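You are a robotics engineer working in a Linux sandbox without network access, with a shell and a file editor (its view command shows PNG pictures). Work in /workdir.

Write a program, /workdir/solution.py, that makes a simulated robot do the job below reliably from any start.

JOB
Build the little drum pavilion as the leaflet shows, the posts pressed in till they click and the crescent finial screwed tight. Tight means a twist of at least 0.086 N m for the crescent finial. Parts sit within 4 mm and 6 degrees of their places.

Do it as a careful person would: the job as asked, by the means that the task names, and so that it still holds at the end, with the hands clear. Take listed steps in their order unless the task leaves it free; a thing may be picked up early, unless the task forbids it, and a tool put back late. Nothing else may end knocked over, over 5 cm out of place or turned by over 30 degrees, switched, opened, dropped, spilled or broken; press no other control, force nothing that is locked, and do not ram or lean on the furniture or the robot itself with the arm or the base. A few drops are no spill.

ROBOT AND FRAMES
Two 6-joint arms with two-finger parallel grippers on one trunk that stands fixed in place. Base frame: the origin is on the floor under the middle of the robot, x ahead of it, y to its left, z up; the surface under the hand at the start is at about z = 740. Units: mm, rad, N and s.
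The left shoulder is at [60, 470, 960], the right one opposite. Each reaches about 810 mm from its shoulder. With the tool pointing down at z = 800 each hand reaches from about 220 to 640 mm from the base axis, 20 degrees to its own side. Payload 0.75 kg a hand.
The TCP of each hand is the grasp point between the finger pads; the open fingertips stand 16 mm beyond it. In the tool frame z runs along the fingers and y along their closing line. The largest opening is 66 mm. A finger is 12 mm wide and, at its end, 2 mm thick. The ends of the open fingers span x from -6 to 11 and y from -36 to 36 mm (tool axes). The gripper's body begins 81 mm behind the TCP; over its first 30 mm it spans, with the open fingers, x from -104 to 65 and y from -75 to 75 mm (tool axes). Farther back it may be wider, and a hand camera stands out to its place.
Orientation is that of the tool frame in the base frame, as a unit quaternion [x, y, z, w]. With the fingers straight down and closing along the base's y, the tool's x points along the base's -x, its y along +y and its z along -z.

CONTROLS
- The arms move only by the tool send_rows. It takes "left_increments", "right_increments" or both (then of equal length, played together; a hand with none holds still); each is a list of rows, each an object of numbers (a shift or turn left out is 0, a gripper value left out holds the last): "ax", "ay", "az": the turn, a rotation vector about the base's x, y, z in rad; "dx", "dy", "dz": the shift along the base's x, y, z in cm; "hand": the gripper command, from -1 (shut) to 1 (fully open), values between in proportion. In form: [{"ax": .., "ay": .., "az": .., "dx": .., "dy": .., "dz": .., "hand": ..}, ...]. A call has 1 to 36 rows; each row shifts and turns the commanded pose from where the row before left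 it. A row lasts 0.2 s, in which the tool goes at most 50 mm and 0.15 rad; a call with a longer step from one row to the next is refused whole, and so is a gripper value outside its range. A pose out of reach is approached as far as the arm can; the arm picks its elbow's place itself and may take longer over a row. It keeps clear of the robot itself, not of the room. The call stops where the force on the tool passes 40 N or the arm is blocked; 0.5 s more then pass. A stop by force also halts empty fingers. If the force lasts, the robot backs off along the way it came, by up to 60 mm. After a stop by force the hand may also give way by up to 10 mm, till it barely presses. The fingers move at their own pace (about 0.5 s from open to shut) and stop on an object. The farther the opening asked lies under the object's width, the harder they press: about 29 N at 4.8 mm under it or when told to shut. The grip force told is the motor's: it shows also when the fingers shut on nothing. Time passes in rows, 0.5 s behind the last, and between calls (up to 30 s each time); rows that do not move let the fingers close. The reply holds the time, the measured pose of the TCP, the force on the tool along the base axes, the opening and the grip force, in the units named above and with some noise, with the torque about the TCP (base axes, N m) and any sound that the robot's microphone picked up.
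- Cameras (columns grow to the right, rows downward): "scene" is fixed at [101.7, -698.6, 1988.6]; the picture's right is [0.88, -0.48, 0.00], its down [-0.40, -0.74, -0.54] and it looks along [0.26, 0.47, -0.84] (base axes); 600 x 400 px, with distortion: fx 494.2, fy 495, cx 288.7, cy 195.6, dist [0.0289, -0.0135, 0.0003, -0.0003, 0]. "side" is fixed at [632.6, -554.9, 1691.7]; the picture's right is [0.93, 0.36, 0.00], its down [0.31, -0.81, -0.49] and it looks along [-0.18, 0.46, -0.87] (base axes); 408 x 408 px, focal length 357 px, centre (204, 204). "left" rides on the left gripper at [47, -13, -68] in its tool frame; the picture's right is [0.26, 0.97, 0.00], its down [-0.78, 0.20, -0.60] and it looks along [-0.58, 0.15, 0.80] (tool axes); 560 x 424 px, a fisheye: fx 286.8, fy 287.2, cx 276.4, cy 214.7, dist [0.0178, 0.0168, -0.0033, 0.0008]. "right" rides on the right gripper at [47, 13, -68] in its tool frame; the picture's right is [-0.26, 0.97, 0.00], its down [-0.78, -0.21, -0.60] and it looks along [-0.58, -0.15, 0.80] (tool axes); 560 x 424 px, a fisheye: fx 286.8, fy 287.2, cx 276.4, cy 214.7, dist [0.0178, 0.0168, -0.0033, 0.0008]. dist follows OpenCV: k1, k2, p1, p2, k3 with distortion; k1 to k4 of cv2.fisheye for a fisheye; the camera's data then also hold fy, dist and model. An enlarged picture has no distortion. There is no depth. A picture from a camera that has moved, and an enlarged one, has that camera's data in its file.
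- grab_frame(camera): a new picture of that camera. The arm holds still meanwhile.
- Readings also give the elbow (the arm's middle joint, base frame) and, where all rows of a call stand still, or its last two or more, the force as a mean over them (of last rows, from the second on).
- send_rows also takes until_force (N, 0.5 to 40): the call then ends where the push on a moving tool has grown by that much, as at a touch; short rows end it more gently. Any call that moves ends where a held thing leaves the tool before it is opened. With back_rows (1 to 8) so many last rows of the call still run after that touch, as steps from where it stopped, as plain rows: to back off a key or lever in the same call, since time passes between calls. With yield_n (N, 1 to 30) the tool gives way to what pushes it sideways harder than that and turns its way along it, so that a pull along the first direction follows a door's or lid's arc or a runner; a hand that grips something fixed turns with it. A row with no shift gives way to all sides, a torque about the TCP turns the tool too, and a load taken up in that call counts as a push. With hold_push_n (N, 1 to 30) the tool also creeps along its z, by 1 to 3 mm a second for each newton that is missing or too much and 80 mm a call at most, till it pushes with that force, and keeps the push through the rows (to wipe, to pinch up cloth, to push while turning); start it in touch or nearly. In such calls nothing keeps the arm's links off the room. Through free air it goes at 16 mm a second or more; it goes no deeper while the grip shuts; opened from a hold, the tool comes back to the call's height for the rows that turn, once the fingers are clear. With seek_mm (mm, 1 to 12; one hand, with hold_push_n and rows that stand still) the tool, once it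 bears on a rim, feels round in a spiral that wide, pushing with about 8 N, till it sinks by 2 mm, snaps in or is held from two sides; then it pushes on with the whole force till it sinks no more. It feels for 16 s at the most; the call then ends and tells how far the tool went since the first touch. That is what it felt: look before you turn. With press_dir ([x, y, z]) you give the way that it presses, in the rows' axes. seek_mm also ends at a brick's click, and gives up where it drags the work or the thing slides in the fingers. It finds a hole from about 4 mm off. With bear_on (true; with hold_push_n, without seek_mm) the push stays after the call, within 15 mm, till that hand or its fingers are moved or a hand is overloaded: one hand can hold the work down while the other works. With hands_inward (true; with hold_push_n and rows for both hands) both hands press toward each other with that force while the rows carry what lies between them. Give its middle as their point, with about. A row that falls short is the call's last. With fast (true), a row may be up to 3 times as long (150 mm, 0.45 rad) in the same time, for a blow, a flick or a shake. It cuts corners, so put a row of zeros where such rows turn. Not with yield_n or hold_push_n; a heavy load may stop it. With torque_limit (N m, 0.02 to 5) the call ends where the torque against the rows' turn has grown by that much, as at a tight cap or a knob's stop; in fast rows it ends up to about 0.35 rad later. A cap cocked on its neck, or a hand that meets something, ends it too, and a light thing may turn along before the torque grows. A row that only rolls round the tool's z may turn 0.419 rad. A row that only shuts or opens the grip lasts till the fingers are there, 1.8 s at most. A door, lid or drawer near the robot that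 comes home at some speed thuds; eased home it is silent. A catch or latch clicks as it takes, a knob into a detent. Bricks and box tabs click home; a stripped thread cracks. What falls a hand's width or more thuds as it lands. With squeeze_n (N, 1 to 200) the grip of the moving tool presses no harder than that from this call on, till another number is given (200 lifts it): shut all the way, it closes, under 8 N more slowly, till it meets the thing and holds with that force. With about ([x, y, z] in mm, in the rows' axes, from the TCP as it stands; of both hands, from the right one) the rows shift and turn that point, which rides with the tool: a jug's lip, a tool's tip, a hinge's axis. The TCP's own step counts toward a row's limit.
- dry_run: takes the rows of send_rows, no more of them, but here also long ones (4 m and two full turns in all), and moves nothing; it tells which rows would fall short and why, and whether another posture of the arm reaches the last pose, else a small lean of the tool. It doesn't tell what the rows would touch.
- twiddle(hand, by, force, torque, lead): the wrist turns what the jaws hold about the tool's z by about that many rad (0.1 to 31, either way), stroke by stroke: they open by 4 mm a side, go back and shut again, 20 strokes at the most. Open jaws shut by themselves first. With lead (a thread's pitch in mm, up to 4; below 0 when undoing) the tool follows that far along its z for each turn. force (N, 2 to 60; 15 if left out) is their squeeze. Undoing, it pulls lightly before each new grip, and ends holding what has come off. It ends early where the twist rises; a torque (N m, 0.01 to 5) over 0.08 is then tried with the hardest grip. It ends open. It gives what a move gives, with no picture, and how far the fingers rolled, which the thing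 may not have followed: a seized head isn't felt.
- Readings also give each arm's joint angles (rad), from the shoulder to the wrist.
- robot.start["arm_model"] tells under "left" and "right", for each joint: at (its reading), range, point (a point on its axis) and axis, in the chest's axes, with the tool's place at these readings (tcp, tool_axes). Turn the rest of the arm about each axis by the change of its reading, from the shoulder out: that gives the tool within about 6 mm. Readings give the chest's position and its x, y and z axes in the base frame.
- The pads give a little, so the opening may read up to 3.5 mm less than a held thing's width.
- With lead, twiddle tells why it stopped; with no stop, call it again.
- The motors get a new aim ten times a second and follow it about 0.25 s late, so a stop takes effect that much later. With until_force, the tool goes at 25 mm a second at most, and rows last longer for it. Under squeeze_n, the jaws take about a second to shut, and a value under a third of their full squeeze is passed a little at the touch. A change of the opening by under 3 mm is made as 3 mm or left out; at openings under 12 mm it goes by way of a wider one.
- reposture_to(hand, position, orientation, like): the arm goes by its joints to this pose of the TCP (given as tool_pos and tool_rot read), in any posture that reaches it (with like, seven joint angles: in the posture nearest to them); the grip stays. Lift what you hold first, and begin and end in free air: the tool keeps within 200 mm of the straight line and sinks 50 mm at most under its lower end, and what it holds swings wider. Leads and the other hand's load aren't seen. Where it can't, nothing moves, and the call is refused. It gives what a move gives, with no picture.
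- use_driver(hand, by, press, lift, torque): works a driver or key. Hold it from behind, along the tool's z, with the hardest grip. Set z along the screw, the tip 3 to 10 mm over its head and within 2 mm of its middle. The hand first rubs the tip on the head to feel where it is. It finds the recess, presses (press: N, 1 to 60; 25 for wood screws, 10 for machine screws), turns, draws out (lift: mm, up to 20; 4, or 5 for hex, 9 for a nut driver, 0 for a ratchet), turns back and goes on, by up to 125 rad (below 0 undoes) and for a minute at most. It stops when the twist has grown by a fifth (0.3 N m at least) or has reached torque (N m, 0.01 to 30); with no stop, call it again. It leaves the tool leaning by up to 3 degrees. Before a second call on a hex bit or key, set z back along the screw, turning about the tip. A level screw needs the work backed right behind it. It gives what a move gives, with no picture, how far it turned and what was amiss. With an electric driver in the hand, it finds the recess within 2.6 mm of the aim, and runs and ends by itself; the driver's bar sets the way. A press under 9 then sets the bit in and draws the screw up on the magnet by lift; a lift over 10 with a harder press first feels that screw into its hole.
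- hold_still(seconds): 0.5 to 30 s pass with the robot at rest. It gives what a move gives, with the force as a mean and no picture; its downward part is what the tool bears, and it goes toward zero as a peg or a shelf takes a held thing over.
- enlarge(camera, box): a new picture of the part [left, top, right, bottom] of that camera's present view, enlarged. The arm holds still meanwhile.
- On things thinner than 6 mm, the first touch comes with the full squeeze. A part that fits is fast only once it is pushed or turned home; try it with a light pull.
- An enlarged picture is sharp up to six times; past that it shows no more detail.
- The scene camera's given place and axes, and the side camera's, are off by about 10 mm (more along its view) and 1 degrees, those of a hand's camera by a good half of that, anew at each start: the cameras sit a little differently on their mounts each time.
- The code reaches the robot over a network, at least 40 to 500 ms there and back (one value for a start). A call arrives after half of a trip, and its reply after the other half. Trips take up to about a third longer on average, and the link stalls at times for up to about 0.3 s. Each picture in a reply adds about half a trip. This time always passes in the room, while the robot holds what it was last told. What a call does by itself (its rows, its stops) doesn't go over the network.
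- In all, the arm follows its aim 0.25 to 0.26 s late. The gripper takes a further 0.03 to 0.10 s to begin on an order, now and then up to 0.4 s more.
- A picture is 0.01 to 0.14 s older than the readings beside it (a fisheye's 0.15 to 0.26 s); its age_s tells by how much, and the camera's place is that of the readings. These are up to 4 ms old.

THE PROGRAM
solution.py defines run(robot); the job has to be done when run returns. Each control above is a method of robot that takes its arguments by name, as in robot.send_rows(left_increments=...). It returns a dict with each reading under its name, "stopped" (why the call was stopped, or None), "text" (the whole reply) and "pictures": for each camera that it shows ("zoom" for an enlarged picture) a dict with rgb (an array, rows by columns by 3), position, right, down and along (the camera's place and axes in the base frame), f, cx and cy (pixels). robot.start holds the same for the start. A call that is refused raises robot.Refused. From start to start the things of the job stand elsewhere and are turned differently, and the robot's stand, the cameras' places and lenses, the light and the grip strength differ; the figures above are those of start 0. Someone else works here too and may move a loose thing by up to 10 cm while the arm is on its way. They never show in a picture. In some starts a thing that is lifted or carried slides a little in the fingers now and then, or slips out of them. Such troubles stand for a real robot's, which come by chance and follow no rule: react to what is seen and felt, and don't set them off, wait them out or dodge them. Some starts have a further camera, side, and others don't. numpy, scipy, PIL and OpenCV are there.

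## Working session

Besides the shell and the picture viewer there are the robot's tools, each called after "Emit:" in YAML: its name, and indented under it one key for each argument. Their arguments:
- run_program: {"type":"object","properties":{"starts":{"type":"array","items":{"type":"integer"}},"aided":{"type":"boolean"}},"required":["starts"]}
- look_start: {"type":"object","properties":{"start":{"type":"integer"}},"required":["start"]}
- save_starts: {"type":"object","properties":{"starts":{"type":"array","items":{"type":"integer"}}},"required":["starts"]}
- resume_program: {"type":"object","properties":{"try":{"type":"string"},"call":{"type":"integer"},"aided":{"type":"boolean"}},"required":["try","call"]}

Start 0 reads:
clock: 0.0
left_tool_pos: [334.6, 112.4, 988.0]
left_tool_rot: [0.001, 1.0, 0.006, -0.005]
left_force: [0.1, 0.5, -0.3]
left_moment: [-0.01, -0.01, 0.0]
left_opening: 65.9
left_gripper_force: 0.0
left_joint angles: [0.916, 0.34, 0.0, 1.347, 0.0, 1.47, 0.913]
left_elbow: [155.0, 346.0, 1223.0]
right_tool_pos: [311.9, -166.2, 1065.7]
right_tool_rot: [-0.002, 1.0, -0.006, -0.005]
right_force: [0.4, 0.2, -0.2]
right_moment: [-0.02, 0.01, -0.01]
right_opening: 65.9
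right_gripper_force: 0.1
right_joint angles: [0.88, 0.131, 0.0, 1.388, 0.0, 1.639, 0.874]
right_elbow: [123.3, -395.0, 1250.0]
chest position: [-0.1, 0.1, 959.9]
chest axes: [[1.0, 0.0, 0.0], [0.0, 1.0, 0.0], [0.0, 0.0, 1.0]]
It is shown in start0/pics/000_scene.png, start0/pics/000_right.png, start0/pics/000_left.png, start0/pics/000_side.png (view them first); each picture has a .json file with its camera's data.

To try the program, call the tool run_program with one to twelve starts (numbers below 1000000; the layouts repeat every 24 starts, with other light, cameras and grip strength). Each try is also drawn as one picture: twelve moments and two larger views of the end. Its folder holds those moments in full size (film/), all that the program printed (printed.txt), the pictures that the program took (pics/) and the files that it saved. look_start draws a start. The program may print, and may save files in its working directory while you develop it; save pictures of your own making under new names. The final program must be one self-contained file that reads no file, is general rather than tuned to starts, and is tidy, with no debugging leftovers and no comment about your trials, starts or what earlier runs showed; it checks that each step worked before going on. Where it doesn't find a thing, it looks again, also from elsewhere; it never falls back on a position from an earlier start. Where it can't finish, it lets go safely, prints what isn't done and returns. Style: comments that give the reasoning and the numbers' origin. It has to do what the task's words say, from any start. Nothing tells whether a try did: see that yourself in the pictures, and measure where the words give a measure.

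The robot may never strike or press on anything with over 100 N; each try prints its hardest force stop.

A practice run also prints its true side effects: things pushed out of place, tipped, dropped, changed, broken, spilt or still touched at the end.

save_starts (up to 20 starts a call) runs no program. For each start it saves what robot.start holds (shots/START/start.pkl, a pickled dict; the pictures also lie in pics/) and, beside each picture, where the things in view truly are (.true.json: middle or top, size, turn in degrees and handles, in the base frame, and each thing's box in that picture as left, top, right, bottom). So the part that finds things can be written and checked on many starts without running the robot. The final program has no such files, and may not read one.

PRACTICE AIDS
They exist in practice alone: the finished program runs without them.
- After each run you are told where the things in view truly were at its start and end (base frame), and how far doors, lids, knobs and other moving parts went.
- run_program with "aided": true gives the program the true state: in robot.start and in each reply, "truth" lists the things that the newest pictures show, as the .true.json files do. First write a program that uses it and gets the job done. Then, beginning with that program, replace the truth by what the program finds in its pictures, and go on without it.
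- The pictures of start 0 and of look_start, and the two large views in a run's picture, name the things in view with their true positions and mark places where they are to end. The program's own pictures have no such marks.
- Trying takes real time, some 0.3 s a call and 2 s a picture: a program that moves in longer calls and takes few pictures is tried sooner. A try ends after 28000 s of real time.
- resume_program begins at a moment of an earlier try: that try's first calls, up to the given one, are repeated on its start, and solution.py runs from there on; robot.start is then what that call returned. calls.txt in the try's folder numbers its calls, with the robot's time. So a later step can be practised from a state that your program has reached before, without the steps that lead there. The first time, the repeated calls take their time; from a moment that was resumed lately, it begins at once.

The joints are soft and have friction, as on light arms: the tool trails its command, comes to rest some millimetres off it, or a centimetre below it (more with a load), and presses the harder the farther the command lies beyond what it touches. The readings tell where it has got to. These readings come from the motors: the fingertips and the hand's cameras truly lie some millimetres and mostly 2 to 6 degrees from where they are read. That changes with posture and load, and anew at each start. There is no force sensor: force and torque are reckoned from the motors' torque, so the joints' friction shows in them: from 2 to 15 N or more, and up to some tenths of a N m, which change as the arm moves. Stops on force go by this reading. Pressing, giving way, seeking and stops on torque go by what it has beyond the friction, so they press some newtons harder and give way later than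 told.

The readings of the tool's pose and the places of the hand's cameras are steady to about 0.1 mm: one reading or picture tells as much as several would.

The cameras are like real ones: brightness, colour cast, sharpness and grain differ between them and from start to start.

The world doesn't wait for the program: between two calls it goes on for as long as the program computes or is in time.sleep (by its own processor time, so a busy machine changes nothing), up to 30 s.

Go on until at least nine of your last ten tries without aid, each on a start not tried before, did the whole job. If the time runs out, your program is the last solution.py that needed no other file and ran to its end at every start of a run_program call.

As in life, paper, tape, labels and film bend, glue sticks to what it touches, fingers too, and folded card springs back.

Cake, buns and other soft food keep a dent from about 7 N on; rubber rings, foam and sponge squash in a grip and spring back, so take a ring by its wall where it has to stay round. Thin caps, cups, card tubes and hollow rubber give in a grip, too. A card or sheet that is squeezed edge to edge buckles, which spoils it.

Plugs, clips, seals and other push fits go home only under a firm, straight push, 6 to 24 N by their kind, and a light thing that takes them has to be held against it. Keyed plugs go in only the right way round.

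```bash
cd /workdir && ls -laR . | head -50 && for f in start0/pics/*.json; do echo $f; cat $f; echo; done; nproc; free -g; python3 -V; pip list 2>/dev/null
```

```text
.:
total 16
drwxr-xr-x  4 agent agent 4096 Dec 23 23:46 .
drwxr-xr-x 22 root  root  4096 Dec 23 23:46 ..
drwxr-xr-x  2 agent agent 4096 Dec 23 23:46 pics
drwxr-xr-x  3 agent agent 4096 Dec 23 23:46 start0

./pics:
total 8
drwxr-xr-x 2 agent agent 4096 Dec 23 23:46 .
drwxr-xr-x 4 agent agent 4096 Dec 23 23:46 ..

./start0:
total 12
drwxr-xr-x 3 agent agent 4096 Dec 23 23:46 .
drwxr-xr-x 4 agent agent 4096 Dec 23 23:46 ..
drwxr-xr-x 2 agent agent 4096 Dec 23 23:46 pics

./start0/pics:
total 1292
drwxr-xr-x 2 agent agent   4096 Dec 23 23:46 .
drwxr-xr-x 3 agent agent   4096 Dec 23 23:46 ..
-rw-r--r-- 1 agent agent    267 Jan  1  1970 000_left.json
-rw-r--r-- 1 agent agent 315100 Jan  1  1970 000_left.png
-rw-r--r-- 1 agent agent    275 Jan  1  1970 000_right.json
-rw-r--r-- 1 agent agent 355534 Jan  1  1970 000_right.png
-rw-r--r-- 1 agent agent    276 Jan  1  1970 000_scene.json
-rw-r--r-- 1 agent agent 355666 Jan  1  1970 000_scene.png
-rw-r--r-- 1 agent agent    195 Jan  1  1970 000_side.json
-rw-r--r-- 1 agent agent 269634 Jan  1  1970 000_side.png
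start0/pics/000_left.json
{"position": [287.8, 98.2, 1055.5], "right": [-0.2535, 0.9672, 0.0145], "down": [0.7816, 0.196, 0.5922], "along": [0.57, 0.1615, -0.8057], "f": 286.8, "cx": 276.4, "cy": 214.7, "fy": 287.2, "dist": [0.0178, 0.0168, -0.0033, 0.0008], "model": "fisheye", "age_s": 0.23}
start0/pics/000_right.json
{"position": [264.2, -153.0, 1134.6], "right": [0.2524, 0.9675, -0.0141], "down": [0.7816, -0.1953, 0.5924], "along": [0.5704, -0.1606, -0.8055], "f": 286.8, "cx": 276.4, "cy": 214.7, "fy": 287.2, "dist": [0.0178, 0.0168, -0.0033, 0.0008], "model": "fisheye", "age_s": 0.217}
start0/pics/000_scene.json
{"position": [101.7, -698.6, 1988.6], "right": [0.8788, -0.4773, 0.0], "down": [-0.4021, -0.7403, -0.5387], "along": [0.2571, 0.4734, -0.8425], "f": 494.2, "cx": 288.7, "cy": 195.6, "fy": 495.0, "dist": [0.0289, -0.0135, 0.0003, -0.0003, 0], "model": "radial", "age_s": 0.074}
start0/pics/000_side.json
{"position": [632.6, -554.9, 1691.7], "right": [0.9337, 0.3581, 0.0], "down": [0.3119, -0.8132, -0.4914], "along": [-0.176, 0.4588, -0.8709], "f": 356.6, "cx": 204.0, "cy": 204.0, "age_s": 0.079}
2
               total        used        free      shared  buff/cache   available
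Mem:               3           0           3           0           0           3
Swap:              0           0           0
Python 3.13.15
```

View /workdir/start0/pics/000_scene.png

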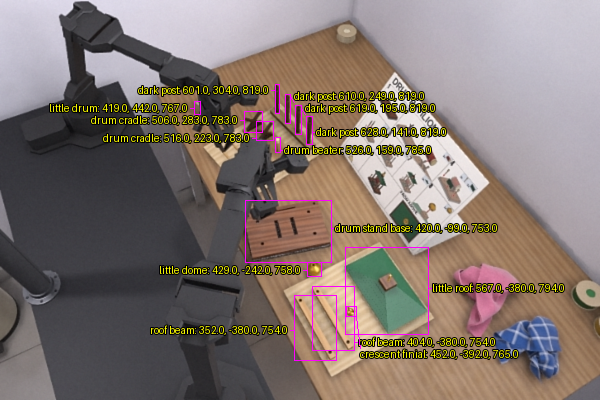

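View /workdir/start0/pics/000_right.png

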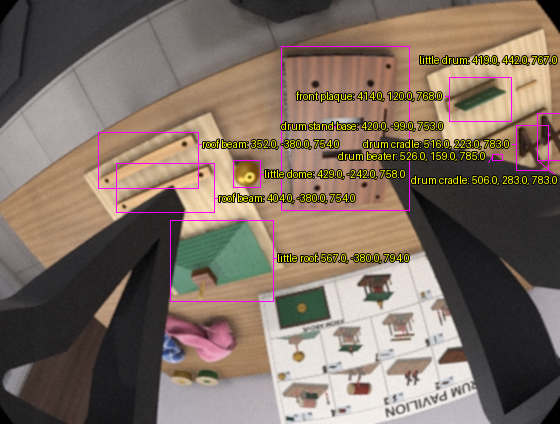

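View /workdir/start0/pics/000_left.png

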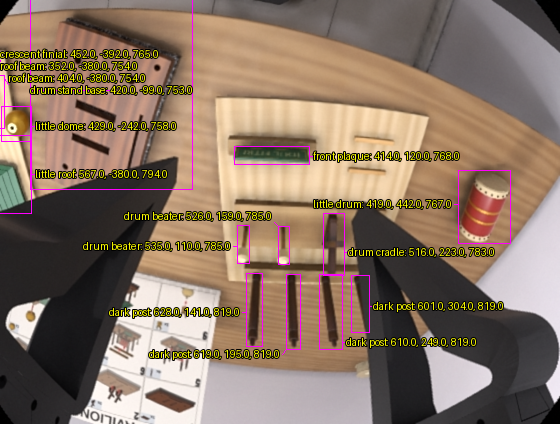

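View /workdir/start0/pics/000_side.png

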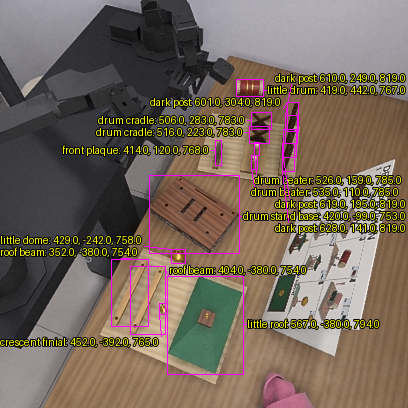

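Emit:
save_starts:
  starts: [0,1,2,3,4,5,6,7,8,9,10,11,12,13,14,15,16,17,18,19]

```text
shots/0: start.pkl, pics/000_scene.true.json, pics/000_right.true.json, pics/000_left.true.json, pics/000_side.true.json
shots/1: start.pkl, pics/000_scene.true.json, pics/000_right.true.json, pics/000_left.true.json, pics/000_side.true.json
shots/2: start.pkl, pics/000_scene.true.json, pics/000_right.true.json, pics/000_left.true.json, pics/000_side.true.json
shots/3: start.pkl, pics/000_scene.true.json, pics/000_right.true.json, pics/000_left.true.json, pics/000_side.true.json
shots/4: start.pkl, pics/000_scene.true.json, pics/000_right.true.json, pics/000_left.true.json, pics/000_side.true.json
shots/5: start.pkl, pics/000_scene.true.json, pics/000_right.true.json, pics/000_left.true.json, pics/000_side.true.json
shots/6: start.pkl, pics/000_scene.true.json, pics/000_right.true.json, pics/000_left.true.json, pics/000_side.true.json
shots/7: start.pkl, pics/000_scene.true.json, pics/000_right.true.json, pics/000_left.true.json, pics/000_side.true.json
shots/8: start.pkl, pics/000_scene.true.json, pics/000_right.true.json, pics/000_left.true.json, pics/000_side.true.json
shots/9: start.pkl, pics/000_scene.true.json, pics/000_right.true.json, pics/000_left.true.json, pics/000_side.true.json
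shots/10: start.pkl, pics/000_scene.true.json, pics/000_right.true.json, pics/000_left.true.json, pics/000_side.true.json
shots/11: start.pkl, pics/000_scene.true.json, pics/000_right.true.json, pics/000_left.true.json, pics/000_side.true.json
shots/12: start.pkl, pics/000_scene.true.json, pics/000_right.true.json, pics/000_left.true.json, pics/000_side.true.json
shots/13: start.pkl, pics/000_scene.true.json, pics/000_right.true.json, pics/000_left.true.json, pics/000_side.true.json
shots/14: start.pkl, pics/000_scene.true.json, pics/000_right.true.json, pics/000_left.true.json, pics/000_side.true.json
shots/15: start.pkl, pics/000_scene.true.json, pics/000_right.true.json, pics/000_left.true.json, pics/000_side.true.json
shots/16: start.pkl, pics/000_scene.true.json, pics/000_right.true.json, pics/000_left.true.json, pics/000_side.true.json
shots/17: start.pkl, pics/000_scene.true.json, pics/000_right.true.json, pics/000_left.true.json, pics/000_side.true.json
shots/18: start.pkl, pics/000_scene.true.json, pics/000_right.true.json, pics/000_left.true.json, pics/000_side.true.json
shots/19: start.pkl, pics/000_scene.true.json, pics/000_right.true.json, pics/000_left.true.json, pics/000_side.true.json
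```

```bash
cd /workdir; ls shots shots/0 shots/0/pics; cat shots/0/pics/*scene.true.json; python3 -c "
import numpy, scipy, cv2, PIL
print(numpy.__version__, scipy.__version__, cv2.__version__, PIL.__version__)
import pkgutil
print([m.name for m in pkgutil.iter_modules() if not m.name.startswith('_')])"; which gcc g++ cc
```

```text
shots:
0
1
10
11
12
13
14
15
16
17
18
19
2
3
4
5
6
7
8
9

shots/0:
pics
start.pkl

shots/0/pics:
000_left.json
000_left.png
000_left.true.json
000_right.json
000_right.png
000_right.true.json
000_scene.json
000_scene.png
000_scene.true.json
000_side.json
000_side.png
000_side.true.json
{"time_s": 0.0, "things": [{"name": "drum stand base", "centre": [420.0, -99.0, 753.0], "size": [226.0, 150.0, 26.0], "yaw": 165.0, "tilt": 0, "foot_top_z": [740.0, 766.0], "box": [245, 200, 331, 262]}, {"name": "drum cradle", "centre": [506.0, 283.0, 783.0], "size": [10.0, 61.0, 70.0], "yaw": -80.0, "tilt": 0, "foot_top_z": [748.0, 818.0], "box": [244, 111, 262, 132]}, {"name": "drum cradle", "centre": [516.0, 223.0, 783.0], "size": [10.0, 61.0, 70.0], "yaw": -80.0, "tilt": 0, "foot_top_z": [748.0, 818.0], "box": [256, 121, 273, 140]}, {"name": "little drum", "centre": [419.0, 442.0, 767.0], "size": [93.0, 53.0, 53.0], "yaw": 17.0, "tilt": 103, "foot_top_z": [735.0, 799.0], "box": [194, 101, 200, 114]}, {"name": "front plaque", "centre": [414.0, 120.0, 768.0], "size": [80.0, 3.0, 40.0], "yaw": -80.0, "tilt": 0, "foot_top_z": [748.0, 788.0]}, {"name": "drum beater", "centre": [526.0, 159.0, 785.0], "size": [14.0, 14.0, 74.0], "yaw": -80.0, "tilt": 0, "foot_top_z": [748.0, 822.0], "box": [275, 137, 280, 152]}, {"name": "drum beater", "centre": [535.0, 110.0, 785.0], "size": [14.0, 14.0, 74.0], "yaw": -80.0, "tilt": 0, "foot_top_z": [748.0, 822.0]}, {"name": "roof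 beam", "centre": [352.0, -380.0, 754.0], "size": [180.0, 16.0, 13.0], "yaw": -90.0, "tilt": 0, "foot_top_z": [748.0, 761.0], "box": [294, 295, 336, 360]}, {"name": "roof beam", "centre": [404.0, -380.0, 754.0], "size": [180.0, 16.0, 13.0], "yaw": -90.0, "tilt": 0, "foot_top_z": [748.0, 761.0], "box": [312, 286, 354, 350]}, {"name": "little roof", "centre": [567.0, -380.0, 794.0], "size": [208.0, 124.0, 92.0], "yaw": -90.0, "tilt": 0, "foot_top_z": [748.0, 840.0], "box": [345, 247, 428, 334]}, {"name": "little dome", "centre": [429.0, -242.0, 758.0], "size": [39.0, 39.0, 27.0], "yaw": -168.0, "tilt": 19, "foot_top_z": [738.0, 778.0], "box": [307, 262, 321, 276]}, {"name": "dark post", "centre": [601.0, 304.0, 819.0], "size": [14.0, 14.0, 136.0], "yaw": -80.0, "tilt": 0, "foot_top_z": [751.0, 887.0], "box": [275, 84, 279, 113]}, {"name": "dark post", "centre": [610.0, 249.0, 819.0], "size": [14.0, 14.0, 136.0], "yaw": -80.0, "tilt": 0, "foot_top_z": [751.0, 887.0], "box": [285, 94, 290, 123]}, {"name": "dark post", "centre": [619.0, 195.0, 819.0], "size": [14.0, 14.0, 136.0], "yaw": -80.0, "tilt": 0, "foot_top_z": [751.0, 887.0], "box": [295, 105, 301, 134]}, {"name": "dark post", "centre": [628.0, 141.0, 819.0], "size": [14.0, 14.0, 136.0], "yaw": -80.0, "tilt": 0, "foot_top_z": [751.0, 887.0], "box": [306, 116, 312, 144]}, {"name": "crescent finial", "centre": [452.0, -392.0, 765.0], "size": [22.0, 18.0, 34.0], "yaw": 115.0, "tilt": 0, "foot_top_z": [748.0, 782.0], "box": [346, 306, 356, 316]}]}2.3.5 1.16.1 4.12.0 12.3.0
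['cv2', 'robot_link', 'abc', 'antigravity', 'argparse', 'ast', 'asyncio', 'base64', 'bdb', 'bisect', 'bz2', 'cProfile', 'calendar', 'cmd', 'code', 'codecs', 'codeop', 'collections', 'colorsys', 'compileall', 'concurrent', 'configparser', 'contextlib', 'contextvars', 'copy', 'copyreg', 'csv', 'ctypes', 'curses', 'dataclasses', 'datetime', 'dbm', 'decimal', 'difflib', 'dis', 'doctest', 'email', 'encodings', 'ensurepip', 'enum', 'filecmp', 'fileinput', 'fnmatch', 'fractions', 'ftplib', 'functools', 'genericpath', 'getopt', 'getpass', 'gettext', 'glob', 'graphlib', 'gzip', 'hashlib', 'heapq', 'hmac', 'html', 'http', 'idlelib', 'imaplib', 'importlib', 'inspect', 'io', 'ipaddress', 'json', 'keyword', 'linecache', 'locale', 'logging', 'lzma', 'mailbox', 'mimetypes', 'modulefinder', 'multiprocessing', 'netrc', 'ntpath', 'nturl2path', 'numbers', 'opcode', 'operator', 'optparse', 'os', 'pathlib', 'pdb', 'pickle', 'pickletools', 'pkgutil', 'platform', 'plistlib', 'poplib', 'posixpath', 'pprint', 'profile', 'pstats', 'pty', 'py_compile', 'pyclbr', 'pydoc', 'pydoc_data', 'queue', 'quopri', 'random', 're', 'reprlib', 'rlcompleter', 'runpy', 'sched', 'secrets', 'selectors', 'shelve', 'shlex', 'shutil', 'signal', 'site', 'smtplib', 'socket', 'socketserver', 'sqlite3', 'sre_compile', 'sre_constants', 'sre_parse', 'ssl', 'stat', 'statistics', 'string', 'stringprep', 'struct', 'subprocess', 'symtable', 'sysconfig', 'tabnanny', 'tarfile', 'tempfile', 'test', 'textwrap', 'this', 'threading', 'timeit', 'tkinter', 'token', 'tokenize', 'tomllib', 'trace', 'traceback', 'tracemalloc', 'tty', 'turtle', 'turtledemo', 'types', 'typing', 'unittest', 'urllib', 'uuid', 'venv', 'warnings', 'wave', 'weakref', 'webbrowser', 'wsgiref', 'xml', 'xmlrpc', 'zipapp', 'zipfile', 'zipimport', 'zoneinfo', 'array',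 'binascii', 'cmath', 'fcntl', 'grp', 'math', 'mmap', 'pyexpat', 'readline', 'resource', 'select', 'syslog', 'termios', 'unicodedata', 'xxlimited', 'xxlimited_35', 'xxsubtype', 'zlib', 'OpenGL', 'PIL', 'absl', 'etils', 'fsspec', 'glfw', 'importlib_resources', 'mujoco', 'numpy', 'scipy', 'typing_extensions', 'zipp']which: no gcc in (/usr/local/sbin:/usr/local/bin:/usr/sbin:/usr/bin:/sbin:/bin)
which: no g++ in (/usr/local/sbin:/usr/local/bin:/usr/sbin:/usr/bin:/sbin:/bin)
which: no cc in (/usr/local/sbin:/usr/local/bin:/usr/sbin:/usr/bin:/sbin:/bin)
```

```bash
cd /workdir && cat > summ.py <<'E'
import json,glob,pickle,sys
for s in sorted(int(x.split('/')[1]) for x in glob.glob('shots/*')):
    th={}
    for f in glob.glob(f'shots/{s}/pics/*.true.json'):
        for t in json.load(open(f))['things']:
            th[(t['name'],tuple(t.get('centre',t.get('top'))))]=t
    st=pickle.load(open(f'shots/{s}/start.pkl','rb'))
    print('---',s,st['left_tool_pos'],st['right_tool_pos'],st['chest position'],list(st['pictures']))
    for k in sorted(th):
        t=th[k]; print('  ',k[0],k[1],t['size'],t['yaw'],t['tilt'],t['foot_top_z'],{a:b for a,b in t.items() if a not in('name','centre','size','yaw','tilt','foot_top_z','box')})
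E
python3 summ.py | head -130; python3 -c "
import pickle
s=pickle.load(open('shots/0/start.pkl','rb'))
for k,v in s.items():
    if k!='pictures': print(k,':',v)
print({k:v for k,v in s['pictures']['left'].items() if k!='rgb'})
"
```

```text
--- 0 [334.6, 112.4, 988.0] [311.9, -166.2, 1065.7] [-0.1, 0.1, 959.9] ['scene', 'right', 'left', 'side']
   crescent finial (452.0, -392.0, 765.0) [22.0, 18.0, 34.0] 115.0 0 [748.0, 782.0] {}
   dark post (601.0, 304.0, 819.0) [14.0, 14.0, 136.0] -80.0 0 [751.0, 887.0] {}
   dark post (610.0, 249.0, 819.0) [14.0, 14.0, 136.0] -80.0 0 [751.0, 887.0] {}
   dark post (619.0, 195.0, 819.0) [14.0, 14.0, 136.0] -80.0 0 [751.0, 887.0] {}
   dark post (628.0, 141.0, 819.0) [14.0, 14.0, 136.0] -80.0 0 [751.0, 887.0] {}
   drum beater (526.0, 159.0, 785.0) [14.0, 14.0, 74.0] -80.0 0 [748.0, 822.0] {}
   drum beater (535.0, 110.0, 785.0) [14.0, 14.0, 74.0] -80.0 0 [748.0, 822.0] {}
   drum cradle (506.0, 283.0, 783.0) [10.0, 61.0, 70.0] -80.0 0 [748.0, 818.0] {}
   drum cradle (516.0, 223.0, 783.0) [10.0, 61.0, 70.0] -80.0 0 [748.0, 818.0] {}
   drum stand base (420.0, -99.0, 753.0) [226.0, 150.0, 26.0] 165.0 0 [740.0, 766.0] {}
   front plaque (414.0, 120.0, 768.0) [80.0, 3.0, 40.0] -80.0 0 [748.0, 788.0] {}
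   little dome (429.0, -242.0, 758.0) [39.0, 39.0, 27.0] -168.0 19 [738.0, 778.0] {}
   little drum (419.0, 442.0, 767.0) [93.0, 53.0, 53.0] 17.0 103 [735.0, 799.0] {}
   little roof (567.0, -380.0, 794.0) [208.0, 124.0, 92.0] -90.0 0 [748.0, 840.0] {}
   roof beam (352.0, -380.0, 754.0) [180.0, 16.0, 13.0] -90.0 0 [748.0, 761.0] {}
   roof beam (404.0, -380.0, 754.0) [180.0, 16.0, 13.0] -90.0 0 [748.0, 761.0] {}
--- 1 [351.2, 226.6, 1034.4] [349.2, -44.8, 1006.9] [0.0, 0.0, 960.1] ['scene', 'right', 'left', 'side']
   crescent finial (528.0, -201.0, 765.0) [22.0, 18.0, 34.0] 166.0 0 [748.0, 782.0] {}
   dark post (684.0, 323.0, 819.0) [14.0, 14.0, 136.0] -90.0 0 [751.0, 887.0] {}
   dark post (684.0, 378.0, 819.0) [14.0, 14.0, 136.0] -90.0 0 [751.0, 887.0] {}
   dark post (684.0, 433.0, 819.0) [14.0, 14.0, 136.0] -90.0 0 [751.0, 887.0] {}
   dark post (685.0, 488.0, 819.0) [14.0, 14.0, 136.0] -90.0 0 [751.0, 887.0] {}
   drum beater (586.0, 309.0, 785.0) [14.0, 14.0, 74.0] -90.0 0 [748.0, 822.0] {}
   drum beater (587.0, 359.0, 785.0) [14.0, 14.0, 74.0] -90.0 0 [748.0, 822.0] {}
   drum cradle (587.0, 424.0, 783.0) [10.0, 61.0, 70.0] -90.0 0 [748.0, 818.0] {}
   drum cradle (587.0, 484.0, 783.0) [10.0, 61.0, 70.0] -90.0 0 [748.0, 818.0] {}
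   drum stand base (527.0, 86.0, 753.0) [226.0, 150.0, 26.0] 8.0 0 [740.0, 766.0] {}
   front plaque (469.0, 339.0, 768.0) [80.0, 3.0, 40.0] -90.0 0 [748.0, 788.0] {}
   little dome (554.0, -81.0, 761.0) [39.0, 39.0, 27.0] -95.0 0 [748.0, 775.0] {}
   little drum (428.0, 468.0, 774.0) [93.0, 53.0, 53.0] -106.0 0 [748.0, 801.0] {}
   little roof (619.0, -303.0, 794.0) [208.0, 124.0, 92.0] -89.0 0 [748.0, 840.0] {}
   roof beam (428.0, -195.0, 754.0) [180.0, 16.0, 13.0] -91.0 0 [748.0, 761.0] {}
   roof beam (480.0, -196.0, 754.0) [180.0, 16.0, 13.0] -91.0 0 [748.0, 761.0] {}
--- 2 [312.7, 165.0, 1038.4] [335.6, -108.2, 1040.9] [-0.1, -0.1, 960.0] ['scene', 'right', 'left', 'side']
   crescent finial (448.0, -302.0, 765.0) [22.0, 18.0, 34.0] 86.0 0 [748.0, 782.0] {}
   dark post (572.0, 214.0, 819.0) [14.0, 14.0, 136.0] -94.0 0 [751.0, 887.0] {}
   dark post (576.0, 269.0, 819.0) [14.0, 14.0, 136.0] -94.0 0 [751.0, 887.0] {}
   dark post (579.0, 324.0, 819.0) [14.0, 14.0, 136.0] -94.0 0 [751.0, 887.0] {}
   dark post (583.0, 379.0, 819.0) [14.0, 14.0, 136.0] -94.0 0 [751.0, 887.0] {}
   drum beater (474.0, 205.0, 785.0) [14.0, 14.0, 74.0] -94.0 0 [748.0, 822.0] {}
   drum beater (477.0, 255.0, 785.0) [14.0, 14.0, 74.0] -94.0 0 [748.0, 822.0] {}
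   drum cradle (481.0, 320.0, 783.0) [10.0, 61.0, 70.0] -94.0 0 [748.0, 818.0] {}
   drum cradle (485.0, 380.0, 783.0) [10.0, 61.0, 70.0] -94.0 0 [748.0, 818.0] {}
   drum stand base (443.0, 46.0, 753.0) [226.0, 150.0, 26.0] -11.0 0 [740.0, 766.0] {}
   front plaque (359.0, 243.0, 768.0) [80.0, 3.0, 40.0] -94.0 0 [748.0, 788.0] {}
   little dome (455.0, -202.0, 761.0) [39.0, 39.0, 27.0] -94.0 0 [748.0, 775.0] {}
   little drum (371.0, 362.0, 774.0) [93.0, 53.0, 53.0] -94.0 0 [748.0, 801.0] {}
   little roof (562.0, -260.0, 794.0) [208.0, 124.0, 92.0] -94.0 0 [748.0, 840.0] {}
   roof beam (353.0, -217.0, 754.0) [180.0, 16.0, 13.0] -107.0 0 [748.0, 761.0] {}
   roof beam (399.0, -249.0, 754.0) [180.0, 16.0, 13.0] -94.0 0 [748.0, 761.0] {}
--- 3 [435.0, 295.1, 979.8] [343.6, -77.5, 1006.2] [-0.1, -0.0, 959.9] ['scene', 'right', 'left', 'side']
   crescent finial (452.0, -313.0, 765.0) [22.0, 18.0, 34.0] -142.0 0 [748.0, 782.0] {}
   dark post (613.0, 396.0, 819.0) [14.0, 14.0, 136.0] -87.0 0 [751.0, 887.0] {}
   dark post (617.0, 341.0, 819.0) [14.0, 14.0, 136.0] -87.0 0 [751.0, 887.0] {}
   dark post (620.0, 286.0, 819.0) [14.0, 14.0, 136.0] -87.0 0 [751.0, 887.0] {}
   dark post (623.0, 231.0, 819.0) [14.0, 14.0, 136.0] -87.0 0 [751.0, 887.0] {}
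   drum beater (523.0, 260.0, 785.0) [14.0, 14.0, 74.0] -87.0 0 [748.0, 822.0] {}
   drum beater (526.0, 211.0, 785.0) [14.0, 14.0, 74.0] -87.0 0 [748.0, 822.0] {}
   drum cradle (516.0, 385.0, 783.0) [10.0, 61.0, 70.0] -87.0 0 [748.0, 818.0] {}
   drum cradle (520.0, 325.0, 783.0) [10.0, 61.0, 70.0] -87.0 0 [748.0, 818.0] {}
   drum stand base (409.0, 27.0, 753.0) [226.0, 150.0, 26.0] 94.0 0 [740.0, 766.0] {}
   front plaque (407.0, 234.0, 768.0) [80.0, 3.0, 40.0] -87.0 0 [748.0, 788.0] {}
   little dome (455.0, -226.0, 761.0) [39.0, 39.0, 27.0] -90.0 0 [748.0, 775.0] {}
   little drum (373.0, 405.0, 774.0) [93.0, 53.0, 53.0] 148.0 0 [748.0, 801.0] {}
   little roof (565.0, -276.0, 794.0) [208.0, 124.0, 92.0] -90.0 0 [748.0, 840.0] {}
   roof beam (337.0, -198.0, 754.0) [180.0, 16.0, 13.0] -110.0 0 [748.0, 761.0] {}
   roof beam (402.0, -276.0, 754.0) [180.0, 16.0, 13.0] -90.0 0 [748.0, 761.0] {}
--- 4 [347.8, 231.4, 1034.8] [335.9, -107.3, 1017.8] [0.1, 0.1, 960.0] ['scene', 'right', 'left', 'side']
   crescent finial (411.0, -344.0, 765.0) [22.0, 18.0, 34.0] -140.0 0 [748.0, 782.0] {}
   dark post (564.0, 392.0, 819.0) [14.0, 14.0, 136.0] -87.0 0 [751.0, 887.0] {}
   dark post (567.0, 337.0, 819.0) [14.0, 14.0, 136.0] -87.0 0 [751.0, 887.0] {}
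   dark post (570.0, 282.0, 819.0) [14.0, 14.0, 136.0] -87.0 0 [751.0, 887.0] {}
   dark post (573.0, 227.0, 819.0) [14.0, 14.0, 136.0] -87.0 0 [751.0, 887.0] {}
   drum beater (474.0, 257.0, 785.0) [14.0, 14.0, 74.0] -87.0 0 [748.0, 822.0] {}
   drum beater (476.0, 207.0, 785.0) [14.0, 14.0, 74.0] -87.0 0 [748.0, 822.0] {}
   drum cradle (467.0, 382.0, 783.0) [10.0, 61.0, 70.0] -87.0 0 [748.0, 818.0] {}
   drum cradle (470.0, 322.0, 783.0) [10.0, 61.0, 70.0] -87.0 0 [748.0, 818.0] {}
   drum stand base (444.0, 25.0, 753.0) [226.0, 150.0, 26.0] 24.0 0 [740.0, 766.0] {}
   front plaque (357.0, 231.0, 768.0) [80.0, 3.0, 40.0] -87.0 0 [748.0, 788.0] {}
   little dome (410.0, -185.0, 761.0) [39.0, 39.0, 27.0] -129.0 0 [748.0, 775.0] {}
   little drum (401.0, 391.0, 775.0) [93.0, 53.0, 53.0] 96.0 23 [740.0, 810.0] {}
   little roof (509.0, -360.0, 794.0) [208.0, 124.0, 92.0] 86.0 0 [748.0, 840.0] {}
   roof beam (297.0, -328.0, 754.0) [180.0, 16.0, 13.0] -94.0 0 [748.0, 761.0] {}
   roof beam (352.0, -277.0, 754.0) [180.0, 16.0, 13.0] -93.0 0 [748.0, 761.0] {}
--- 5 [335.6, 109.3, 1040.0] [451.3, -310.2, 1015.4] [0.0, -0.0, 960.1] ['scene', 'right', 'left', 'side']
   crescent finial (445.0, -412.0, 765.0) [22.0, 18.0, 34.0] -89.0 0 [748.0, 782.0] {}
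   dark post (585.0, 302.0, 819.0) [14.0, 14.0, 136.0] -88.0 0 [751.0, 887.0] {}
   dark post (587.0, 247.0, 819.0) [14.0, 14.0, 136.0] -88.0 0 [751.0, 887.0] {}
   dark post (589.0, 192.0, 819.0) [14.0, 14.0, 136.0] -88.0 0 [751.0, 887.0] {}
   dark post (591.0, 137.0, 819.0) [14.0, 14.0, 136.0] -88.0 0 [751.0, 887.0] {}
   drum beater (492.0, 168.0, 785.0) [14.0, 14.0, 74.0] -88.0 0 [748.0, 822.0] {}
   drum beater (494.0, 118.0, 785.0) [14.0, 14.0, 74.0] -88.0 0 [748.0, 822.0] {}
   drum cradle (487.0, 293.0, 783.0) [10.0, 61.0, 70.0] -88.0 0 [748.0, 818.0] {}
   drum cradle (490.0, 233.0, 783.0) [10.0, 61.0, 70.0] -88.0 0 [748.0, 818.0] {}
   drum stand base (392.0, -109.0, 753.0) [226.0, 150.0, 26.0] 71.0 0 [740.0, 766.0] {}
   front plaque (376.0, 144.0, 768.0) [80.0, 3.0, 40.0] -88.0 0 [748.0, 788.0] {}
   little dome (457.0, -330.0, 761.0) [39.0, 39.0, 27.0] -90.0 0 [748.0, 775.0] {}
   little drum (376.0, 264.0, 774.0) [93.0, 53.0, 53.0] -88.0 0 [748.0, 801.0] {}
   little roof (567.0, -380.0, 794.0) [208.0, 124.0, 92.0] -90.0 0 [748.0, 840.0] {}
   roof beam (331.0, -393.0, 754.0) [180.0, 16.0, 13.0] -64.0 0 [748.0, 761.0] {}
   roof beam (404.0, -380.0, 754.0) [180.0, 16.0, 13.0] -90.0 0 [748.0, 761.0] {}
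--- 6 [409.6, 336.6, 1016.1] [349.9, -37.9, 956.7] [0.0, 0.1, 959.9] ['scene', 'right', 'left', 'side']
   crescent finial (456.0, -226.0, 765.0) [22.0, 18.0, 34.0] -4.0 0 [748.0, 782.0] {}
   dark post (608.0, 500.0, 819.0) [14.0, 14.0, 136.0] -82.0 0 [751.0, 887.0] {}
   dark post (615.0, 445.0, 819.0) [14.0, 14.0, 136.0] -82.0 0 [751.0, 887.0] {}
   dark post (623.0, 391.0, 819.0) [14.0, 14.0, 136.0] -82.0 0 [751.0, 887.0] {}
   dark post (631.0, 336.0, 819.0) [14.0, 14.0, 136.0] -82.0 0 [751.0, 887.0] {}
   drum beater (529.0, 357.0, 785.0) [14.0, 14.0, 74.0] -82.0 0 [748.0, 822.0] {}
   drum beater (536.0, 308.0, 785.0) [14.0, 14.0, 74.0] -82.0 0 [748.0, 822.0] {}
   drum cradle (512.0, 481.0, 783.0) [10.0, 61.0, 70.0] -82.0 0 [748.0, 818.0] {}
   drum cradle (520.0, 422.0, 783.0) [10.0, 61.0, 70.0] -82.0 0 [748.0, 818.0] {}
   drum stand base (484.0, 83.0, 753.0) [226.0, 150.0, 26.0] 16.0 0 [740.0, 766.0] {}
   front plaque (416.0, 321.0, 768.0) [80.0, 3.0, 40.0] -82.0 0 [748.0, 788.0] {}
   little dome (462.0, -85.0, 761.0) [39.0, 39.0, 27.0] -69.0 0 [748.0, 775.0] {}
   little drum (404.0, 441.0, 774.0) [93.0, 53.0, 53.0] -82.0 0 [748.0, 801.0] {}
   little roof (561.0, -193.0, 794.0) [208.0, 124.0, 92.0] -92.0 0 [748.0, 840.0] {}
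   roof beam (359.0, -184.0, 754.0) [180.0, 16.0, 13.0] 81.0 0 [748.0, 761.0] {}
   roof beam (398.0, -188.0, 754.0) [180.0, 16.0, 13.0] -92.0 0 [748.0, 761.0] {}
--- 7 [323.5, 141.7, 1015.2] [319.3, -150.3, 1017.6] [0.0, 0.1, 960.1] ['scene', 'right', 'left', 'side']
   crescent finial (508.0, -316.0, 765.0) [22.0, 18.0, 34.0] -173.0 0 [748.0, 782.0] {}
   dark post (647.0, 174.0, 819.0) [14.0, 14.0, 136.0] -90.0 0 [751.0, 887.0] {}
   dark post (647.0, 229.0, 819.0) [14.0, 14.0, 136.0] -90.0 0 [751.0, 887.0] {}
   dark post (648.0, 284.0, 819.0) [14.0, 14.0, 136.0] -90.0 0 [751.0, 887.0] {}
   dark post (648.0, 339.0, 819.0) [14.0, 14.0, 136.0] -90.0 0 [751.0, 887.0] {}
   drum beater (549.0, 160.0, 785.0) [14.0, 14.0, 74.0] -90.0 0 [748.0, 822.0] {}
   drum beater (550.0, 210.0, 785.0) [14.0, 14.0, 74.0] -90.0 0 [748.0, 822.0] {}
   drum cradle (550.0, 275.0, 783.0) [10.0, 61.0, 70.0] -90.0 0 [748.0, 818.0] {}
   drum cradle (551.0, 335.0, 783.0) [10.0, 61.0, 70.0] -90.0 0 [748.0, 818.0] {}
   drum stand base (539.0, -31.0, 753.0) [226.0, 150.0, 26.0] 19.0 0 [740.0, 766.0] {}
stopped : None
text : clock: 0.0
left_tool_pos: [334.6, 112.4, 988.0]
left_tool_rot: [0.001, 1.0, 0.006, -0.005]
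left_force: [0.1, 0.5, -0.3]
left_moment: [-0.01, -0.01, 0.0]
left_opening: 65.9
left_gripper_force: 0.0
left_joint angles: [0.916, 0.34, 0.0, 1.347, 0.0, 1.47, 0.913]
left_elbow: [155.0, 346.0, 1223.0]
right_tool_pos: [311.9, -166.2, 1065.7]
right_tool_rot: [-0.002, 1.0, -0.006, -0.005]
right_force: [0.4, 0.2, -0.2]
right_moment: [-0.02, 0.01, -0.01]
right_opening: 65.9
right_gripper_force: 0.1
right_joint angles: [0.88, 0.131, 0.0, 1.388, 0.0, 1.639, 0.874]
right_elbow: [123.3, -395.0, 1250.0]
chest position: [-0.1, 0.1, 959.9]
chest axes: [[1.0, 0.0, 0.0], [0.0, 1.0, 0.0], [0.0, 0.0, 1.0]]
clock : 0.0
left_tool_pos : [334.6, 112.4, 988.0]
left_tool_rot : [0.001, 1.0, 0.006, -0.005]
left_force : [0.1, 0.5, -0.3]
left_moment : [-0.01, -0.01, 0.0]
left_opening : 65.9
left_gripper_force : 0.0
left_joint angles : [0.916, 0.34, 0.0, 1.347, 0.0, 1.47, 0.913]
left_elbow : [155.0, 346.0, 1223.0]
right_tool_pos : [311.9, -166.2, 1065.7]
right_tool_rot : [-0.002, 1.0, -0.006, -0.005]
right_force : [0.4, 0.2, -0.2]
right_moment : [-0.02, 0.01, -0.01]
right_opening : 65.9
right_gripper_force : 0.1
right_joint angles : [0.88, 0.131, 0.0, 1.388, 0.0, 1.639, 0.874]
right_elbow : [123.3, -395.0, 1250.0]
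chest position : [-0.1, 0.1, 959.9]
chest axes : [[1.0, 0.0, 0.0], [0.0, 1.0, 0.0], [0.0, 0.0, 1.0]]
arm_model : {'left': {'at': [0.9163, 0.34069, 0.0, 1.34722, 0.00017, 1.47027, 0.91298], 'range': [[-3.05433, 3.05433], [-1.81514, 1.22173], [0.0, 0.0], [0.03491, 3.10669], [-3.05433, 3.05433], [-1.8326, 2.19911], [-3.05433, 3.05433]], 'point': [[60.0, 470.0, -48.0], [60.0, 470.0, 0.0], [60.0, 470.0, 0.0], [155.2, 345.9, 262.9], [276.1, 188.3, 239.5], [336.6, 109.6, 227.8], [335.5, 110.9, 123.1]], 'axis': [[0.0, 0.0, -1.0], [0.7934, 0.6087, 0.0], [0.0, 0.0, 0.0], [0.7934, 0.6087, 0.0], [-0.6046, 0.7879, 0.1168], [0.7934, 0.6087, -0.0001], [0.0101, -0.0131, 0.9999]], 'slides': [False, False, False, False, False, False, False], 'tcp': [334.6, 112.2, 28.1], 'tool_axes': [[-1.0, 0.0024, 0.0094], [0.0026, 0.9999, 0.013], [-0.0093, 0.0131, -0.9999]]}, 'right': {'at': [0.87895, 0.1302, 0.0, 1.38823, 0.00017, 1.63869, 0.87458], 'range': [[-3.05433, 3.05433], [-1.81514, 1.22173], [0.0, 0.0], [0.03491, 3.10669], [-3.05433, 3.05433], [-1.8326, 2.19911], [-3.05433, 3.05433]], 'point': [[60.0, -470.0, -48.1], [60.0, -470.0, 0.0], [60.0, -470.0, 0.0], [122.5, -394.6, 289.7], [249.9, -240.8, 300.2], [313.7, -163.9, 305.5], [312.6, -165.1, 200.7]], 'axis': [[0.0, 0.0, 1.0], [-0.77, 0.638, 0.0], [0.0, 0.0, 0.0], [-0.77, 0.638, 0.0], [0.6371, 0.769, 0.0524], [-0.77, 0.638, 0.0002], [-0.01, -0.0118, -0.9999]], 'slides': [False, False, False, False, False, False, False], 'tcp': [311.7, -166.2, 105.7], 'tool_axes': [[-1.0, -0.0035, 0.0092], [-0.0036, 0.9999, -0.0117], [-0.0092, -0.0118, -0.9999]]}}
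{'position': array([ 287.8,   98.2, 1055.5]), 'right': array([-0.2535,  0.9672,  0.0145]), 'down': array([0.7816, 0.196 , 0.5922]), 'along': array([ 0.57  ,  0.1615, -0.8057]), 'f': 286.8, 'cx': 276.4, 'cy': 214.7, 'fy': 287.2, 'dist': array([ 0.0178,  0.0168, -0.0033,  0.0008]), 'model': 'fisheye', 'age_s': 0.23}Traceback (most recent call last):
  File "/workdir/summ.py", line 10, in <module>
    t=th[k]; print('  ',k[0],k[1],t['size'],t['yaw'],t['tilt'],t['foot_top_z'],{a:b for a,b in t.items() if a not in('name','centre','size','yaw','tilt','foot_top_z','box')})
             ~~~~~^^^^^^^^^^^^^^^^^^^^^^^^^^^^^^^^^^^^^^^^^^^^^^^^^^^^^^^^^^^^^^^^^^^^^^^^^^^^^^^^^^^^^^^^^^^^^^^^^^^^^^^^^^^^^^^^^^^^^^^^^^^^^^^^^^^^^^^^^^^^^^^^^^^^^^^^^^^^
BrokenPipeError: [Errno 32] Broken pipe
```

```bash
cd /workdir && mkdir -p tmp && python3 -c "
from PIL import Image
for cam,w,h in (('scene',600,400),):
  for part in range(2):
    M=Image.new('RGB',(w*3,h*3))
    for i in range(9):
        im=Image.open(f'shots/{i+9*part}/pics/000_{cam}.png'); print(im.size)
        M.paste(im,((i%3)*w,(i//3)*h))
    M.save(f'tmp/{cam}{part}.png')
"
```

```text
(600, 400)
(600, 400)
(600, 400)
(600, 400)
(600, 400)
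(600, 400)
(600, 400)
(600, 400)
(600, 400)
(600, 400)
(600, 400)
(600, 400)
(600, 400)
(600, 400)
(600, 400)
(600, 400)
(600, 400)
(600, 400)
```

View /workdir/tmp/scene0.png

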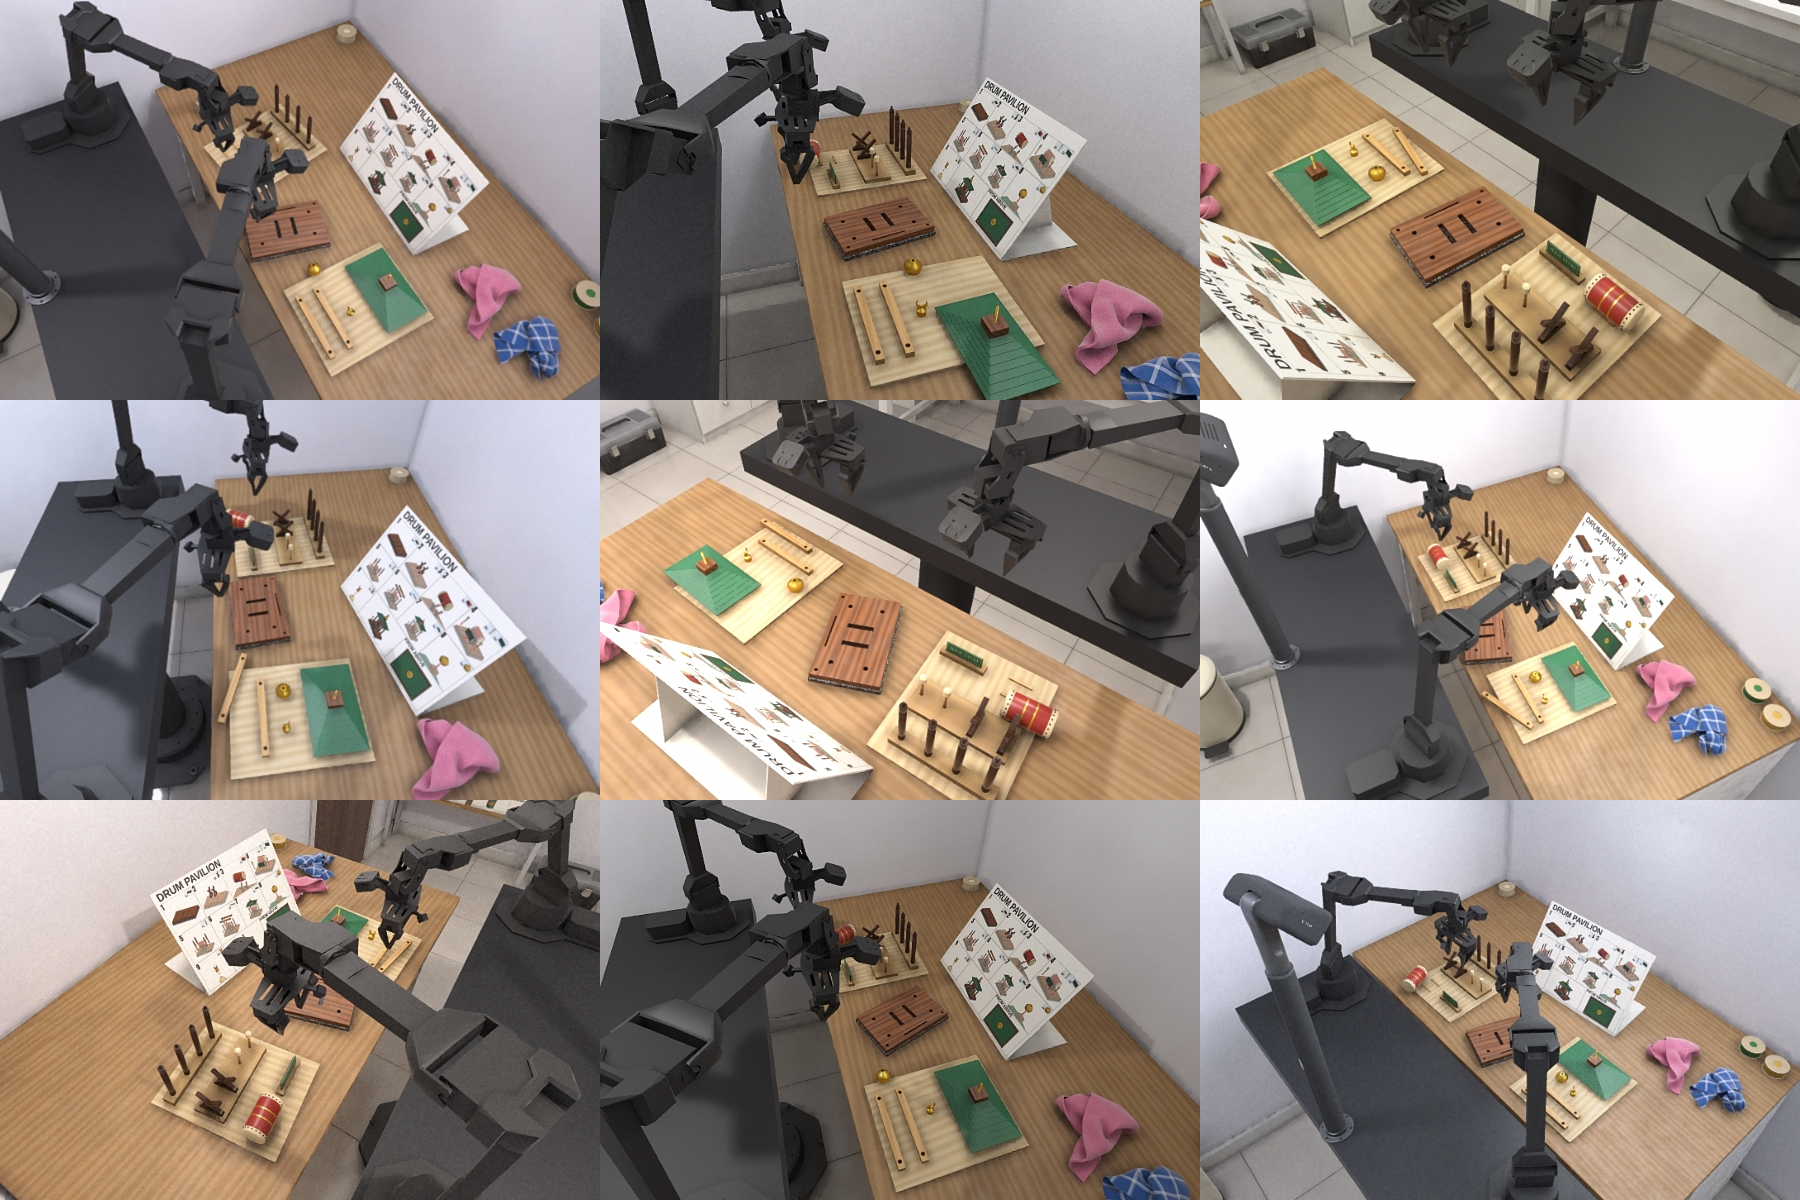

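```bash
cd /workdir && cat > solution.py <<'E'
import time
def run(robot):
    def z(cam,box):
        t=time.time()
        r=robot.enlarge(camera=cam,box=box)
        p=r['pictures']
        print(cam,box,list(p),{k:(v.shape if k=='rgb' else v) for k,v in p['zoom'].items()},r.get('clock'),time.time()-t)
        return r
    r=z('scene',[320,70,500,265])
    print(r['text']); print(list(r))
    z('scene',[345,75,435,165])
    z('scene',[400,110,490,200])
    z('scene',[325,125,415,215])
    z('scene',[365,170,455,260])
    z('scene',[215,170,345,280])
    z('scene',[205,95,335,205])
    z('scene',[235,250,365,380])
    z('scene',[330,280,460,400])
    t=time.time()
    r=robot.send_rows(left_increments=[{'dz':1}]*5)
    print(r['text'],list(r),list(r['pictures']),time.time()-t)
    t=time.time()
    r=robot.grab_frame(camera='left')
    print(r['text'],list(r),list(r['pictures']),time.time()-t)
    print(r.get('truth'))
    z('left',[180,100,380,300])
    z('left',[0,0,560,424])
E
```

```text
(no output)
```

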